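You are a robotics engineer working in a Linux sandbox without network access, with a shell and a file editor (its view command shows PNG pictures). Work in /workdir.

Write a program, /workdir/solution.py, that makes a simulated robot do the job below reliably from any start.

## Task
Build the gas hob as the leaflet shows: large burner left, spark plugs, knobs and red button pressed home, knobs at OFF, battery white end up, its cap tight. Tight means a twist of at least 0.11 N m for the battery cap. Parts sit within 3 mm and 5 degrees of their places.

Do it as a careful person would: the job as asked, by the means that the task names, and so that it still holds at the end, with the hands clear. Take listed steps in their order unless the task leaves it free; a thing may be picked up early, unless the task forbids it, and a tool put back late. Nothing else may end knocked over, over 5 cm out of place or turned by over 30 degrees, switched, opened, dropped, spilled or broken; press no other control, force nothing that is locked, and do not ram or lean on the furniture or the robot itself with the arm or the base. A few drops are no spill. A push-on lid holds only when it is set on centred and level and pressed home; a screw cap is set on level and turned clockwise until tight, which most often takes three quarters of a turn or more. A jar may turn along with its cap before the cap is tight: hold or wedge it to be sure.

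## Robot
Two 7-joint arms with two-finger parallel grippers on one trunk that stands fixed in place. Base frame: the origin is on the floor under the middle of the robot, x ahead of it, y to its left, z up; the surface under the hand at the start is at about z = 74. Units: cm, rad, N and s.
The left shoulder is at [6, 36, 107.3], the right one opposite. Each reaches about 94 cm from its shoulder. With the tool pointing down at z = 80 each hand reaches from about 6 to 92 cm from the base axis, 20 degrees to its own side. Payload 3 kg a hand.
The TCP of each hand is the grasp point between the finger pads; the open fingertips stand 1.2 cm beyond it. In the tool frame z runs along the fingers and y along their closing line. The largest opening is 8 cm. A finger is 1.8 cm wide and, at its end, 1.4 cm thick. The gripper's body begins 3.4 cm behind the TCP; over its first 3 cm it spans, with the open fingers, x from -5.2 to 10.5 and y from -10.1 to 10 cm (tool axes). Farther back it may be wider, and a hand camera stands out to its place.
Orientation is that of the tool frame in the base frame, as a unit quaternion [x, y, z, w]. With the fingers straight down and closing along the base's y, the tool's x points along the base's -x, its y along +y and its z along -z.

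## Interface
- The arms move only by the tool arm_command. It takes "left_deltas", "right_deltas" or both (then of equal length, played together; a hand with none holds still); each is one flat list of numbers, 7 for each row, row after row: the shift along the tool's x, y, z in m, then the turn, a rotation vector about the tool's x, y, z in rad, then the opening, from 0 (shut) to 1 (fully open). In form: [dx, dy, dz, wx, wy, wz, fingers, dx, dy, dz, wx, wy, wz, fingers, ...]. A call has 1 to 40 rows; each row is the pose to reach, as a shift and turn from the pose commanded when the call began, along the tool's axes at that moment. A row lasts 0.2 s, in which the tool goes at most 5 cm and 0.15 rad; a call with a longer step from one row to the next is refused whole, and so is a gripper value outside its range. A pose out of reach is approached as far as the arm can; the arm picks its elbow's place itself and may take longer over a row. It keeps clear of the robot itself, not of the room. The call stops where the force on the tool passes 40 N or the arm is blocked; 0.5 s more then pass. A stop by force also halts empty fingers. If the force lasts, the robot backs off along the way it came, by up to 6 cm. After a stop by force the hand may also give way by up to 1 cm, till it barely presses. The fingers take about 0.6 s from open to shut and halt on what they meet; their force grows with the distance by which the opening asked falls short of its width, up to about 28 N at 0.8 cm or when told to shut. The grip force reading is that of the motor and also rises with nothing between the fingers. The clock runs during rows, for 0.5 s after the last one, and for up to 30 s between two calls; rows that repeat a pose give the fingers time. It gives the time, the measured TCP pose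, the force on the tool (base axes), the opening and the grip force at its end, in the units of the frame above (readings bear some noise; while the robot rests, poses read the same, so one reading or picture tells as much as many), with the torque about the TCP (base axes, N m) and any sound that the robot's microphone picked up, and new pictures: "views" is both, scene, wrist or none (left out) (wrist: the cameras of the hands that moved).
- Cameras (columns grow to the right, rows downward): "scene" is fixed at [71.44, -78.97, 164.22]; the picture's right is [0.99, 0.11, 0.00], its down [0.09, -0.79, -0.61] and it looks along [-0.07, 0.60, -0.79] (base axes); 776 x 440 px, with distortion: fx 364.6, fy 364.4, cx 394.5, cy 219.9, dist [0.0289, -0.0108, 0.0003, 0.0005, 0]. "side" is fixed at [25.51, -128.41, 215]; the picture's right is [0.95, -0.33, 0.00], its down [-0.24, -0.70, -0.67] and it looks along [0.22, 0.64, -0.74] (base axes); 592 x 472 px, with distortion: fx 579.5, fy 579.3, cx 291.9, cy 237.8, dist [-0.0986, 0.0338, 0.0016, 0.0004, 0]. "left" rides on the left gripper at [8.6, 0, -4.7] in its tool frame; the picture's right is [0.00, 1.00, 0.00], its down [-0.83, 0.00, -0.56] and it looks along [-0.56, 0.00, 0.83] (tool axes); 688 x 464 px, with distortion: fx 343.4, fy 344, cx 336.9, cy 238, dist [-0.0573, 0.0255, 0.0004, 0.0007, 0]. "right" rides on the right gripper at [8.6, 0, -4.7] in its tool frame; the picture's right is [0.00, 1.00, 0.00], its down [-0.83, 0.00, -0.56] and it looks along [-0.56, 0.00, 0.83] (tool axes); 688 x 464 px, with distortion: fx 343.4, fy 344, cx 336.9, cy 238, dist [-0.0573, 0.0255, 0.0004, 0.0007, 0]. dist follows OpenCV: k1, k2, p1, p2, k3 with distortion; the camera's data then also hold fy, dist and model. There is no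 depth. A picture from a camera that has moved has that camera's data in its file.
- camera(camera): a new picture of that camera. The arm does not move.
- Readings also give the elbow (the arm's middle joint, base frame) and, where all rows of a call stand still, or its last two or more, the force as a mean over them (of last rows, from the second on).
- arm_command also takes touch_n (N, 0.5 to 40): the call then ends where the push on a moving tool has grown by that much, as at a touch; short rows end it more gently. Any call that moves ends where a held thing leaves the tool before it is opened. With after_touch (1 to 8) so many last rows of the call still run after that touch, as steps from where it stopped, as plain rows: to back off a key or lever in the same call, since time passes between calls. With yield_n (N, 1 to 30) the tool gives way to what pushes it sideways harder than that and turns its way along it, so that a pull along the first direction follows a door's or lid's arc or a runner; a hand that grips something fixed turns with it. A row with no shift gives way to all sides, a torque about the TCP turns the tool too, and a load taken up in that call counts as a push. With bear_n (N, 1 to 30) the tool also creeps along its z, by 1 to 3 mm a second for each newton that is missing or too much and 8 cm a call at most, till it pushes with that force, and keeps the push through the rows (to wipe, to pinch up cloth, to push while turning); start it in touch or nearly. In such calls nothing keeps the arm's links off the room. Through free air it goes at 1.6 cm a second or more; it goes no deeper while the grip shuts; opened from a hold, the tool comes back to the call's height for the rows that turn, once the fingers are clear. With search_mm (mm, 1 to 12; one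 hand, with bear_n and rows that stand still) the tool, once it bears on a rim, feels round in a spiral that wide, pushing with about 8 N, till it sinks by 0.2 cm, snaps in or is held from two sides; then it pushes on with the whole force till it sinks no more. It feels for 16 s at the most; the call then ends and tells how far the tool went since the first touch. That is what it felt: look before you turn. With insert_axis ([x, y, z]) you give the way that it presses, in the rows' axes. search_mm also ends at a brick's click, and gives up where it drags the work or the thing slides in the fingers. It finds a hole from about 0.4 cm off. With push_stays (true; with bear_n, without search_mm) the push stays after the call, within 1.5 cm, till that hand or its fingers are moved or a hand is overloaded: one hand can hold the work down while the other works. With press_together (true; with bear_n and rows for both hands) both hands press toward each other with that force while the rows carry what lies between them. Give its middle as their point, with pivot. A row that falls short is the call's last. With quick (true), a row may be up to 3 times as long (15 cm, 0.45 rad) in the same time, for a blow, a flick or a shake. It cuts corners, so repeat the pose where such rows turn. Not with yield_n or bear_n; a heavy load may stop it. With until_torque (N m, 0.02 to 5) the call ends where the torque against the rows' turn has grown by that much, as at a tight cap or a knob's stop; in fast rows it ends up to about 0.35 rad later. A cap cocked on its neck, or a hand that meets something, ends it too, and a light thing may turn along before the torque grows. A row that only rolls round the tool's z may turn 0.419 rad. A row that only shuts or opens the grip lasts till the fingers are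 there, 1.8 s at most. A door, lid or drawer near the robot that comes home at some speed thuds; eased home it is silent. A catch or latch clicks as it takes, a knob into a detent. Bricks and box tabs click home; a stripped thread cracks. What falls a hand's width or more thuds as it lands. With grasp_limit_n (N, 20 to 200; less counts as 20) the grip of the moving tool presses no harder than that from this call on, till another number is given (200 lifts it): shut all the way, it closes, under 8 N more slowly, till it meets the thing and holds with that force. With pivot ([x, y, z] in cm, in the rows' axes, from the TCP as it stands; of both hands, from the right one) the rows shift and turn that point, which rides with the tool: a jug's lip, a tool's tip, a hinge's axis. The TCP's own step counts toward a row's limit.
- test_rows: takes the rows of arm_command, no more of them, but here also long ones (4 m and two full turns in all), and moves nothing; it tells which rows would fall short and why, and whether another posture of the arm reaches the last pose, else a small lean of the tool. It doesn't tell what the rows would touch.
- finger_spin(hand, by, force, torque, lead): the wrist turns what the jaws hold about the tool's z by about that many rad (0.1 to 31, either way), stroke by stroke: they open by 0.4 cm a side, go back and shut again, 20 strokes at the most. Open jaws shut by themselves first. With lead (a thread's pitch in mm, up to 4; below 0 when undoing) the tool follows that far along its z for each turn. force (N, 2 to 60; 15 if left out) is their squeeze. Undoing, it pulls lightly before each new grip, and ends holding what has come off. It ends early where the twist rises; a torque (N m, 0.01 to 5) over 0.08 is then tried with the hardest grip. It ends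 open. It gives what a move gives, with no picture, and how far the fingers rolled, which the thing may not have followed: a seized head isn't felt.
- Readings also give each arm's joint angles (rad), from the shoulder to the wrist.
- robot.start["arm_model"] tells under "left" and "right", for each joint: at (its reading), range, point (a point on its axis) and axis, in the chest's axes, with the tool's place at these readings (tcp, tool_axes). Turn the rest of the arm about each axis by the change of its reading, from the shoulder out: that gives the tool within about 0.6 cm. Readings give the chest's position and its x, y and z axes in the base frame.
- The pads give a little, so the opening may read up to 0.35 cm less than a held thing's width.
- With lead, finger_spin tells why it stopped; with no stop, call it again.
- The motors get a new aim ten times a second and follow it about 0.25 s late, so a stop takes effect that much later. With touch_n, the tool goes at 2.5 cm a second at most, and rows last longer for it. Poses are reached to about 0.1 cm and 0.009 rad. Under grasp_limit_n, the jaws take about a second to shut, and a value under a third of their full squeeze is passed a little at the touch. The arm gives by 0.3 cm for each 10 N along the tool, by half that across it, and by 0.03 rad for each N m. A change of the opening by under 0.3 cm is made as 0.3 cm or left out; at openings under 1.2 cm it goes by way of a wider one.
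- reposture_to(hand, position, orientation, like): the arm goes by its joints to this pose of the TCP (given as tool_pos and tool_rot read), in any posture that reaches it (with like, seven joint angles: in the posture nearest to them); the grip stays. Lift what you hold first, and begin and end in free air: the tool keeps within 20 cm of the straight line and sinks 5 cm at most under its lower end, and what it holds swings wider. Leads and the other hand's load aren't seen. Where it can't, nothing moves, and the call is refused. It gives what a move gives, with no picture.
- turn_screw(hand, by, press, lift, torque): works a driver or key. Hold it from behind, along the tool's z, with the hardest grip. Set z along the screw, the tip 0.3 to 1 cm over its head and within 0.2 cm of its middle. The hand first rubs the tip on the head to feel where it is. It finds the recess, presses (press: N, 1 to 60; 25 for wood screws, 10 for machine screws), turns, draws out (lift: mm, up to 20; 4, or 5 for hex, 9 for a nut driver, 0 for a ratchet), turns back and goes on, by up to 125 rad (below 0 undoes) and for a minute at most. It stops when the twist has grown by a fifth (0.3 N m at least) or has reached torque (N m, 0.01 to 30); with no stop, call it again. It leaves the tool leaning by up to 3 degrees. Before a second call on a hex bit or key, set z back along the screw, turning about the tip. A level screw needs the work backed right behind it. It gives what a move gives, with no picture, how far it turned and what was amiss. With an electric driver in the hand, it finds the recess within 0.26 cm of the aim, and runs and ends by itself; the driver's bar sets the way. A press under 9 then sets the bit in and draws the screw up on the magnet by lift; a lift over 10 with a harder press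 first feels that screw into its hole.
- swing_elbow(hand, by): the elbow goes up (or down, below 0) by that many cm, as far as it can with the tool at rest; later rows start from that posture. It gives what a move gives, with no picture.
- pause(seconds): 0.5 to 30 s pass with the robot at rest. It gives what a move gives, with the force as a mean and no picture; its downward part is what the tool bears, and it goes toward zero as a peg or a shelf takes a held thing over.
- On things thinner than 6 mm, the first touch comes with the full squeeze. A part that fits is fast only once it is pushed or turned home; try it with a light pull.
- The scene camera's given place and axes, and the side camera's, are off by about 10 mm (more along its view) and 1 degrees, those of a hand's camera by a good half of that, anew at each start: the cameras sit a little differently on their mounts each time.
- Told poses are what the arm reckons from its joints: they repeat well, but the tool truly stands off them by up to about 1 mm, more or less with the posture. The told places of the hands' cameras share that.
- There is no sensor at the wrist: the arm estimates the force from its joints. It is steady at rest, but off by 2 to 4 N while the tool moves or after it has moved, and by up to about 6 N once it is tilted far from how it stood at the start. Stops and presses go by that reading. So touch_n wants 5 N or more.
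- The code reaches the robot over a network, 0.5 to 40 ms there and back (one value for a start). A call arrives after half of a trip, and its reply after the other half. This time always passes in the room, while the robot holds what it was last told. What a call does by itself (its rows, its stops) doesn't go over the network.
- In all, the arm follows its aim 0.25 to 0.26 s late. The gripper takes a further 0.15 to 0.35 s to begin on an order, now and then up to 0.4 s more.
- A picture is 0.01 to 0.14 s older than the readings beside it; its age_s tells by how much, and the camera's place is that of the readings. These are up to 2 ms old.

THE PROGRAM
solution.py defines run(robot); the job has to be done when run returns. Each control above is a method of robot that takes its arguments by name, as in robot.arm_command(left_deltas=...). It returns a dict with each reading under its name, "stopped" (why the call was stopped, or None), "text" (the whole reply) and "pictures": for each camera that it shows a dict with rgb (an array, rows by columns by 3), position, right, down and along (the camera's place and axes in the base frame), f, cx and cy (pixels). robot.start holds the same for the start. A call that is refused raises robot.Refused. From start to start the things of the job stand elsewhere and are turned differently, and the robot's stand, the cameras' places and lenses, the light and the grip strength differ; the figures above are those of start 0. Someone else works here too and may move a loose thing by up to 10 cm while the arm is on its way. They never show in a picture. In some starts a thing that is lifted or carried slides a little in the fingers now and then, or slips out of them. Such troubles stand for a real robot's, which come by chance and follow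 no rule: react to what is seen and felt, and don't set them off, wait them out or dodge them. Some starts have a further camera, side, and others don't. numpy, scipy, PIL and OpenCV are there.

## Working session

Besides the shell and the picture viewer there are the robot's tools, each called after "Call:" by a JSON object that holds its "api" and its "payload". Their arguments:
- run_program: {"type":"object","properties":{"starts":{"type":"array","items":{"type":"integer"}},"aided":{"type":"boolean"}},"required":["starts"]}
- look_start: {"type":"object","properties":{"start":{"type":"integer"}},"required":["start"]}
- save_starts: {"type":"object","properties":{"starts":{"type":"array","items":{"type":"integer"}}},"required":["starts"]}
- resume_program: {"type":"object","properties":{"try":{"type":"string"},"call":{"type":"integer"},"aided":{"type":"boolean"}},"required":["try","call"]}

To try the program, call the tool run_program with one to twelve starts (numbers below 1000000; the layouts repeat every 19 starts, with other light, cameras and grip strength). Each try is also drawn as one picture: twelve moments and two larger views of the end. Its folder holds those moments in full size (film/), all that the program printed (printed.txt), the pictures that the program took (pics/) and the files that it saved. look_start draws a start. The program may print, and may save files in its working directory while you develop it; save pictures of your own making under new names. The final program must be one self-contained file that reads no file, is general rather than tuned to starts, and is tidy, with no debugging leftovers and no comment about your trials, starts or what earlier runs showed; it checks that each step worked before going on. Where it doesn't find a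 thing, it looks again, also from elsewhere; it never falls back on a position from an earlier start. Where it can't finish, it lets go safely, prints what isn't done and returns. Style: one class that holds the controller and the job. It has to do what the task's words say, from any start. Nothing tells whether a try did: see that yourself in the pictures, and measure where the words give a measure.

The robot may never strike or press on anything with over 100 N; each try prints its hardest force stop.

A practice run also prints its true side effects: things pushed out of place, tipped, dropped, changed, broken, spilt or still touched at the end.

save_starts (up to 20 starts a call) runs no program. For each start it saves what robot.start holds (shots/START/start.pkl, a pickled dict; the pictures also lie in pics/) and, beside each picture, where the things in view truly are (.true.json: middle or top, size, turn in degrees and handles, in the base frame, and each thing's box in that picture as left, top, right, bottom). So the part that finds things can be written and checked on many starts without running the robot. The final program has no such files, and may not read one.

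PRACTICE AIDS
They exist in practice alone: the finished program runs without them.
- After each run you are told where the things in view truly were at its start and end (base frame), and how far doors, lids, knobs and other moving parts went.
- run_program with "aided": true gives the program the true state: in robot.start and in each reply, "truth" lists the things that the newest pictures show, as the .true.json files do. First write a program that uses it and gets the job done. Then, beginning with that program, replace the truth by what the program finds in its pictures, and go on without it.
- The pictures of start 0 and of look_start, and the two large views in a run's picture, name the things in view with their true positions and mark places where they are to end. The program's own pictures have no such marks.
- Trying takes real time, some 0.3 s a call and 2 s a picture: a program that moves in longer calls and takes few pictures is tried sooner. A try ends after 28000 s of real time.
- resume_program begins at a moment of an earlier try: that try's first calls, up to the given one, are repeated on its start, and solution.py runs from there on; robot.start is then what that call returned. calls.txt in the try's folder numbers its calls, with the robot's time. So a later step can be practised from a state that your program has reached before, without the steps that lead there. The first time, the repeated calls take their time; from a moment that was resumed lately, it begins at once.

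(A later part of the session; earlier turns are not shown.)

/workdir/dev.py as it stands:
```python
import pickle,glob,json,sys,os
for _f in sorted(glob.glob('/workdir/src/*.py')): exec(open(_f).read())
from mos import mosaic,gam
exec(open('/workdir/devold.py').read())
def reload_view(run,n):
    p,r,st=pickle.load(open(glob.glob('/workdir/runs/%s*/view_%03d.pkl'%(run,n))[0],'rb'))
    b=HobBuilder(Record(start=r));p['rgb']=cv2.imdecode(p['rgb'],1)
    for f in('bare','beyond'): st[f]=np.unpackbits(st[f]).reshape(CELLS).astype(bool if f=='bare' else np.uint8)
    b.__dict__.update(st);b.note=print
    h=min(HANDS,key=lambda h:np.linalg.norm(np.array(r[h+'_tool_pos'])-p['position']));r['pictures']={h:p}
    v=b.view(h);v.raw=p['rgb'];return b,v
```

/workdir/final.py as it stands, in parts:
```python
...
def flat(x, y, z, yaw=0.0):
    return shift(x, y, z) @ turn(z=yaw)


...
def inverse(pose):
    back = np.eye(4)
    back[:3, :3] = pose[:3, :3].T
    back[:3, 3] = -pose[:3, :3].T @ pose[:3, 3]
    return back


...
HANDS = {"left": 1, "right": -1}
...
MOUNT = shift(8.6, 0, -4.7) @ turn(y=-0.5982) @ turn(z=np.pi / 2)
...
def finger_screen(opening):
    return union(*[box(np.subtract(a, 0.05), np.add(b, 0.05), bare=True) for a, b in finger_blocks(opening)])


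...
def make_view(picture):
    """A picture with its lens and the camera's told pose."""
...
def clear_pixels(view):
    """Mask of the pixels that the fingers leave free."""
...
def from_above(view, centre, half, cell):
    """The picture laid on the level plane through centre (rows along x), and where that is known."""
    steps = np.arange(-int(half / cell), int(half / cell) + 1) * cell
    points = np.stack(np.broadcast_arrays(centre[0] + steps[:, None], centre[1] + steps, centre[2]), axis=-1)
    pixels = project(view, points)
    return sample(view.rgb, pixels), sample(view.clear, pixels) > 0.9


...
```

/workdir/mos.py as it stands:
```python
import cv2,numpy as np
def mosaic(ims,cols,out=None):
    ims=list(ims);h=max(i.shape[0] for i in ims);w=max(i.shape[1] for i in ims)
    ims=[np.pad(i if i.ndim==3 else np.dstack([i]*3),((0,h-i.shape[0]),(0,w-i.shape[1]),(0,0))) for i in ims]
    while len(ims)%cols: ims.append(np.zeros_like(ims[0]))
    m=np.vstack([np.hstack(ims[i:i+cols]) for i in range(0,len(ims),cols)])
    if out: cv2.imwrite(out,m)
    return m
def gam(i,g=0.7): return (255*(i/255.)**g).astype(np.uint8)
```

```bash
cd /workdir && cat ver.py; python3 ver.py 049; ls -la v/a.png; ls runs/049_start47
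```

```text
exec(open('/workdir/dev.py').read())
def load(f):
    p=json.load(open(f[:-4]+'.json'));p['rgb']=cv2.imread(f)[...,::-1];v=make_view(p);v.hand=f[:-4].split('_')[-1];v.n=int(os.path.basename(f).split('_')[0])
    v.tool=v.told@inverse(MOUNT);v.screens=[(finger_screen(k),v.tool) for k in (6,8)];v.clear=clear_pixels(v);return v
ims=[]
for run in sys.argv[1:]:
  for d in sorted(glob.glob('runs/%s*'%run)):
    fs=sorted([f for f in glob.glob(d+'/pics/*.png') if not os.path.basename(f).startswith('000') and f[:-4].split('_')[-1] in HANDS],key=lambda f:int(os.path.basename(f).split('_')[0]))
    V=[load(f) for f in fs[:22]];hob=find_hob(V[0],flat(68,0,80.2),24,np.arange(-24,25,2)*DEG,(-2,0,2))[1];hob=flat(*hob[:2,3],80.2,heading(hob));M={}
    for h in('right','left'): M[h],hob=calibration([v for v in V if v.hand==h][h=='right':][:6],hob)
    parts=[(KINDS[s.name].shape,hob@s.seat) for s in STEPS];L=[]
    for f in fs[-14:]:
        v=load(f);v.pose=v.told@M[v.hand];v.screens=[(finger_screen(k),v.tool) for k in (2,4)];v.clear=clear_pixels(v);L.append(v)
    out=[]
    for k in(14,15,17,18):
        s=STEPS[k];oth=[(WHOLE_HOB,hob)]+parts[:k]+parts[k+1:];best=[]
        for v in L[::-1][:1 if k>15 else 14]:
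            if in_sight(v,KINDS[s.name].shape,hob@s.seat,oth)<(.6 if k<16 else .1): continue
            H=fit_pose([v],HOB,hob,(.2,.2,.02,0,0,.005),parts,(6,4,2.5,1.5,1.2))
            sc,p=best_of([(agreement(v,KINDS[s.name].shape,p,oth,1.5)[0],p) for p in[fit_pose([v],KINDS[s.name].shape,H@s.seat@turn(z=y*DEG),(.03,.03,.2,.01,.01,.1*(k<16)),oth,WIDE) for y in((0,-14,14,-28,28) if k<16 else(0,))]])
            best.append((sc,v,H,inverse(H@s.seat)@p))
            if sc>.75: break
        if not best: out.append('%s unseen'%s.name);continue
        sc,v,H,e=best_of(best);out.append('%s(#%d %.2f) dz%+.2f'%(s.name,v.n,sc,e[2,3])+(' yaw%+.1f'%(heading(e)/DEG) if k<16 else ''))
        if k==17: continue
        im,_=from_above(v,moved(H@s.seat,[0,0,2.38 if k<16 else 0]),2.5,.03);im=gam(im.clip(0,255).astype(np.uint8)[...,::-1],.6).copy();c=im.shape[0]//2
        q=H[:2,0]*80
        if k<16: cv2.line(im,(int(c-q[1]),int(c-q[0])),(int(c+q[1]),int(c+q[0])),(0,0,255),1)
        cv2.putText(im,d.split('start')[-1]+' #%d'%v.n,(2,14),0,.5,(255,255,0));ims.append(im)
    print(d[5:],' | '.join(out),flush=True)
mosaic(ims,min(6,len(ims)),'v/a.png')
049_start120 knob(#485 0.85) dz-0.09 yaw-0.2 | knob(#485 0.86) dz-0.01 yaw-2.0 | battery cap(#485 0.91) dz-0.05 | red button(#485 0.82) dz-0.06
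049_start121 knob(#554 0.88) dz-0.11 yaw+1.2 | knob(#554 0.84) dz-0.00 yaw-1.7 | battery cap(#554 0.94) dz-0.02 | red button(#554 0.86) dz-0.03
049_start47 knob(#457 0.85) dz-0.06 yaw+0.7 | knob(#457 0.84) dz-0.01 yaw-1.5 | battery cap(#457 0.96) dz+0.02 | red button(#457 0.92) dz+0.00
049_start48 knob(#473 0.94) dz-0.02 yaw+0.0 | knob(#473 0.88) dz-0.01 yaw-2.1 | battery cap(#473 0.88) dz-0.03 | red button(#473 0.92) dz-0.02
049_start49 knob(#450 0.89) dz-0.04 yaw+0.7 | knob(#450 0.87) dz-0.02 yaw-1.7 | battery cap(#450 0.97) dz+0.00 | red button(#450 0.88) dz-0.02
049_start50 knob(#574 0.82) dz-0.04 yaw+0.6 | knob(#574 0.81) dz-0.03 yaw-2.2 | battery cap(#574 0.94) dz-0.01 | red button(#574 0.87) dz-0.01
049_start51 knob(#520 0.91) dz-0.08 yaw-0.0 | knob(#520 0.85) dz-0.01 yaw-1.6 | battery cap(#520 0.94) dz-0.01 | red button(#520 0.90) dz-0.02
049_start52 knob(#538 0.88) dz-0.14 yaw+2.1 | knob(#538 0.89) dz-0.04 yaw-1.4 | battery cap(#538 0.93) dz-0.10 | red button(#538 0.85) dz-0.08
049_start53 knob(#490 0.85) dz-0.07 yaw-0.1 | knob(#490 0.81) dz-0.02 yaw-0.9 | battery cap(#490 0.92) dz-0.03 | red button(#490 0.81) dz-0.05
049_start54 knob(#618 0.85) dz-0.10 yaw+2.0 | knob(#618 0.92) dz-0.01 yaw+0.3 | battery cap(#618 0.96) dz-0.13 | red button(#618 0.91) dz-0.08
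049_start55 knob(#534 0.93) dz-0.01 yaw+0.3 | knob(#534 0.90) dz+0.02 yaw-0.3 | battery cap(#534 0.93) dz+0.01 | red button(#534 0.85) dz+0.02
049_start74 knob(#505 0.90) dz-0.04 yaw+0.5 | knob(#505 0.81) dz+0.00 yaw+0.3 | battery cap(#505 0.94) dz-0.00 | red button(#505 0.88) dz+0.00
-rw-r--r-- 1 agent agent 1249573 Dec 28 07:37 v/a.png
calls.txt
film
film.png
pics
printed.txt
solution.py
```

View /workdir/v/a.png

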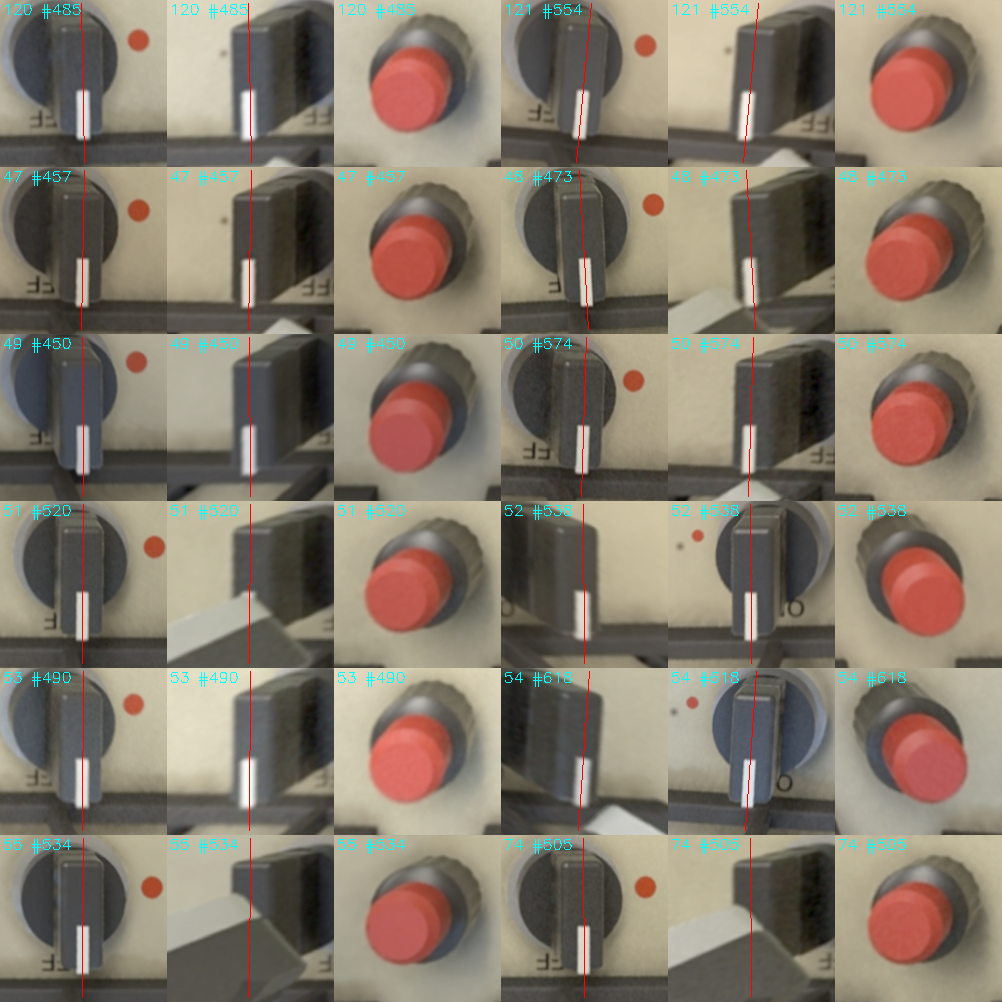

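View /workdir/runs/049_start54/film.png

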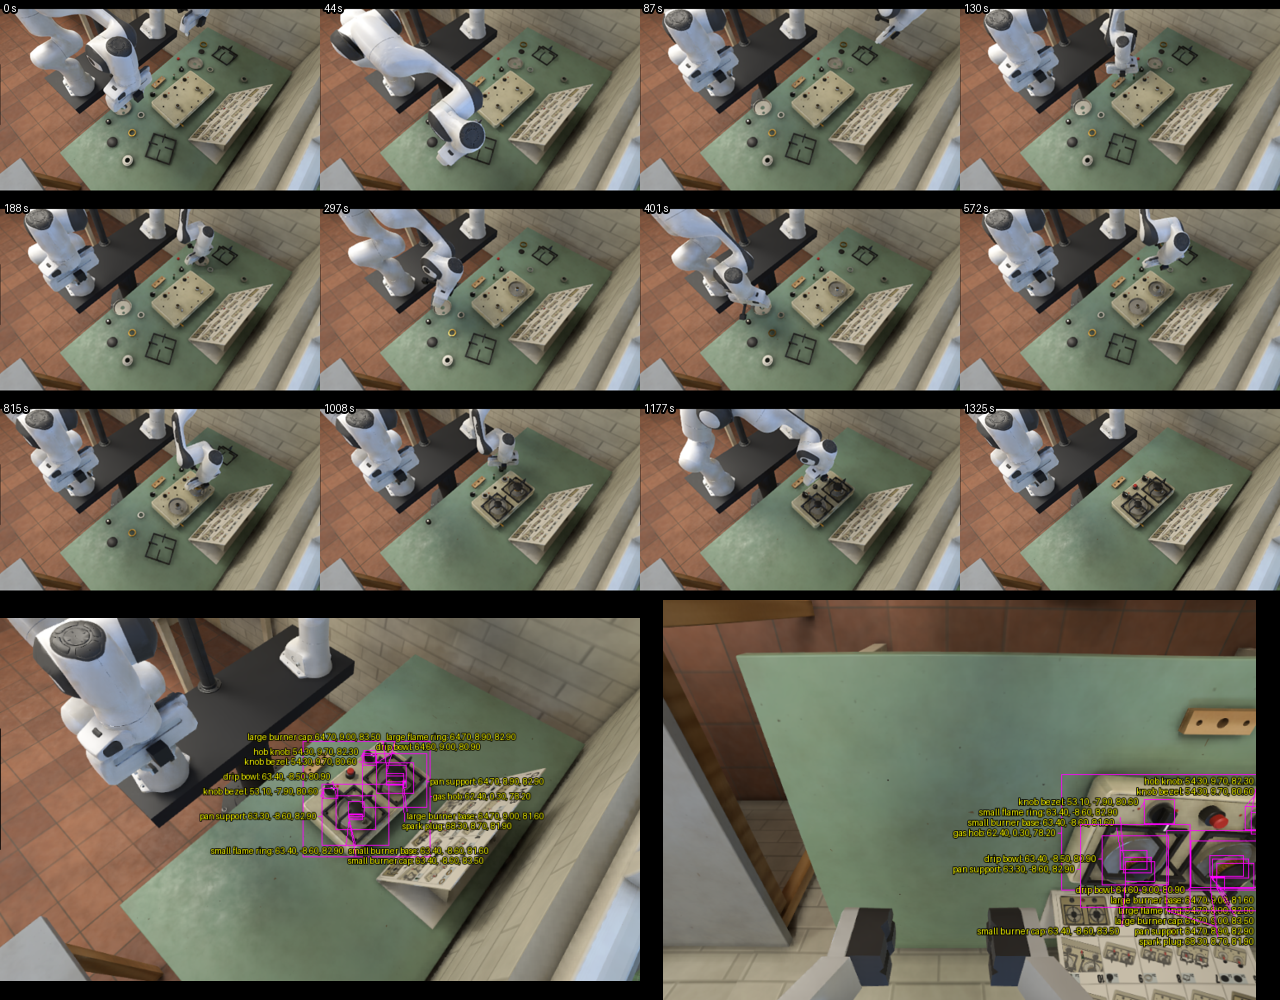

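```bash
cd /workdir; cmp solution.py final_v4.py && echo same; for d in runs/049*; do echo $d $(grep -ci snap $d/calls.txt) $(wc -l < $d/calls.txt); done; tail -30 runs/049_start54/calls.txt | cut -c1-220
```

```text
same
runs/049_start120 0 437
runs/049_start121 0 505
runs/049_start47 0 410
runs/049_start48 0 427
runs/049_start49 0 404
runs/049_start50 0 524
runs/049_start51 0 473
runs/049_start52 0 488
runs/049_start53 0 443
runs/049_start54 0 565
runs/049_start55 0 483
runs/049_start74 0 455
536 1282.7 s arm_command
537 1284.0 s arm_command
538 1285.1 s arm_command
539 1286.6 s arm_command
540 1287.7 s arm_command
541 1288.8 s arm_command
542 1290.6 s arm_command
543 1292.2 s arm_command
544 1293.7 s arm_command
545 1295.0 s arm_command
546 1297.2 s arm_command
547 1297.6 s test_rows
548 1300.8 s arm_command
549 1302.1 s arm_command
550 1303.4 s arm_command
551 1304.1 s arm_command
552 1305.8 s arm_command
553 1306.9 s arm_command
554 1307.2 s test_rows
555 1311.7 s arm_command
556 1312.8 s arm_command
557 1314.4 s arm_command
558 1315.9 s arm_command
559 1317.4 s arm_command
560 1318.1 s arm_command
561 1318.8 s arm_command
562 1320.2 s arm_command
563 1321.7 s arm_command
564 1321.9 s test_rows
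565 1325.3 s arm_command
```

```bash
cd /workdir && grep -nE "start [0-9]|trial|DEV|debug|open\(|exec\(|pickle|truth|imwrite|TODO|/workdir" solution.py; echo ---; grep -n "print(" solution.py; echo ---; grep -n "^import\|^from\|^class\|^def run" solution.py; echo ---; sed -n 1,30p solution.py; grep -n -i "white" solution.py
```

```text
489:def scan(view, centre, radius, trials, blur=0.7, keep=1):
490:    """Slide each trial, a (shape, pose near centre), over the level plane; the best (score, pose) of each."""
494:    for shape, pose in trials:
506:    for (spots, sides, weight), (_, pose) in zip(prints, trials):
711:    trials = [(sort.shape, flat(*centre, yaw)) for yaw in yaws]
712:    found = scan(view, np.add(centre, [0, 0, 0.5]), radius, trials, 1.0, 2 if len(yaws) == 1 else 1)
821:        trials = [(sort.shape, shift(*centre[:2], z) @ attitude) for attitude in attitudes(name)]
822:        found += scan(unexplained, np.r_[centre[:2], z], radius, trials, 1.0, keep=1 + (radius > 4))
1641:            trials = [(shape, spun(thing.pose, yaw)) for yaw in yaws]
1642:            starts = [thing.pose, best_of(scan(view, middle_of(thing.name, thing.pose), 1.0, trials, 1.0))[1]]
---
2096:                print(f"Setback: {setback}")
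2123:        print("Not fitted: " + ", ".join(step.name for step in left) if left else "The hob is built.")
---
7:import functools
8:import itertools
9:from types import SimpleNamespace as Record
11:import cv2
12:import numpy as np
13:from scipy.ndimage import grey_closing, maximum_filter1d
14:from scipy.optimize import least_squares
15:from scipy.spatial.transform import Rotation
22:class Setback(Exception):
1160:class HobBuilder:
2126:def run(robot):
---
"""Build the gas hob in the leaflet's order.

The hand cameras are calibrated on the hob, and the parts are found by fitting solid models to the edges in their
pictures. Each part is measured from near by, carried low, lined up over its seat, set, pressed or screwed home and
then checked in a new picture. A part that has been moved or has slipped is looked for and taken up again.
"""
import functools
import itertools
from types import SimpleNamespace as Record

import cv2
import numpy as np
from scipy.ndimage import grey_closing, maximum_filter1d
from scipy.optimize import least_squares
from scipy.spatial.transform import Rotation

# Lengths are in cm, angles in rad, poses are 4 x 4 matrices.
DEG = np.pi / 180
TABLE = 74.0


class Setback(Exception):
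    """A step did not go as meant; it may be tried again."""


# ---------------------------------------------------------------- poses

def shift(x=0.0, y=0.0, z=0.0):
    pose = np.eye(4)
    pose[:3, 3] = x, y, z
675:def white_way_round(view, name, pose):
676:    """Turn a knob's or the battery's pose about if its white mark shows at the other end."""
677:    def whiteness(pose):
686:        return max(pose, pose @ turn(z=np.pi), key=whiteness)
688:        return max(pose, pose @ shift(z=4.81) @ turn(y=np.pi), key=whiteness)
704:    return white_way_round(view, name, posed(x))
866:    return white_way_round(views[0], name, pose)
```

```bash
cd /workdir && cat > verb.py <<'E'
exec(open('/workdir/dev.py').read())
def load(f):
    p=json.load(open(f[:-4]+'.json'));p['rgb']=cv2.imread(f)[...,::-1];v=make_view(p);v.hand=f[:-4].split('_')[-1];v.n=int(os.path.basename(f).split('_')[0])
    v.tool=v.told@inverse(MOUNT);v.screens=[(finger_screen(k),v.tool) for k in (6,8)];v.clear=clear_pixels(v);return v
T={47:(58.9,4.9),48:(61.1,-10.4),49:(62.2,-.7),50:(49.8,1.8),51:(62.6,-9.5),52:(52.6,-9.2),53:(55.8,.2),54:(53.6,1.0),55:(56.8,-5.1),74:(56.8,-5.0),120:(62.5,4.8),121:(58.8,6.2)}
ims=[]
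for s,xy in T.items():
    d='runs/049_start%d'%s
    fs=sorted([f for f in glob.glob(d+'/pics/*.png') if not os.path.basename(f).startswith('000') and f[:-4].split('_')[-1] in HANDS],key=lambda f:int(os.path.basename(f).split('_')[0]))
    row=[]
    for f in fs[-16:]:
        v=load(f)
        r=np.array([*xy,81.4])-v.told[:3,3]
        if np.linalg.norm(r)>32 or r@v.told[:3,2]/np.linalg.norm(r)<.75: continue
        im,_=from_above(v,flat(*xy,81.4),3.6,.07);im=gam(im.clip(0,255).astype(np.uint8)[...,::-1],.7).copy()
        cv2.putText(im,'%d #%d'%(s,v.n),(2,12),0,.4,(255,255,0));row.append(im)
    row=row[-11:];row=[np.zeros_like(row[0])]*(11-len(row))+row;ims+=row
mosaic(ims,11,'v/b.png')
E
python3 verb.py
```

```text
Traceback (most recent call last):
  File "/workdir/verb.py", line 15, in <module>
    im,_=from_above(v,flat(*xy,81.4),3.6,.07);im=gam(im.clip(0,255).astype(np.uint8)[...,::-1],.7).copy()
         ~~~~~~~~~~^^^^^^^^^^^^^^^^^^^^^^^^^^
  File "<string>", line 141, in from_above
ValueError: operands could not be broadcast together with shapes (4,) (103,) 
```

```bash
cd /workdir && sed -i 's/flat(\*xy,81.4)/np.array([*xy,81.4])/' verb.py && python3 verb.py && ls -la v/b.png
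```

```text
-rw-r--r-- 1 agent agent 1812270 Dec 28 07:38 v/b.png
```

View /workdir/v/b.png

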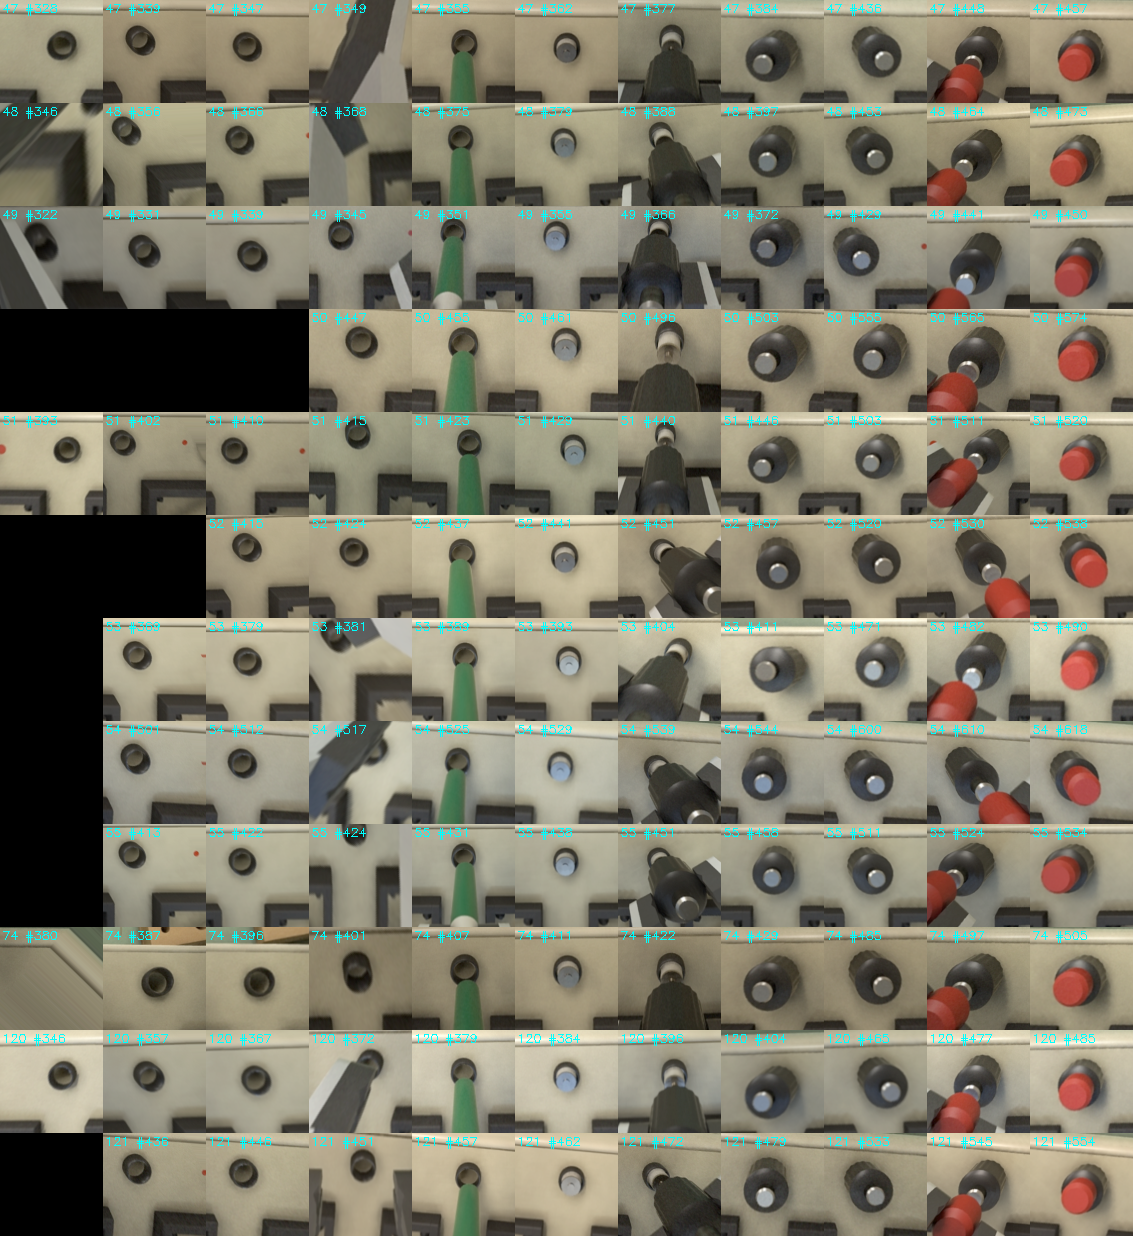

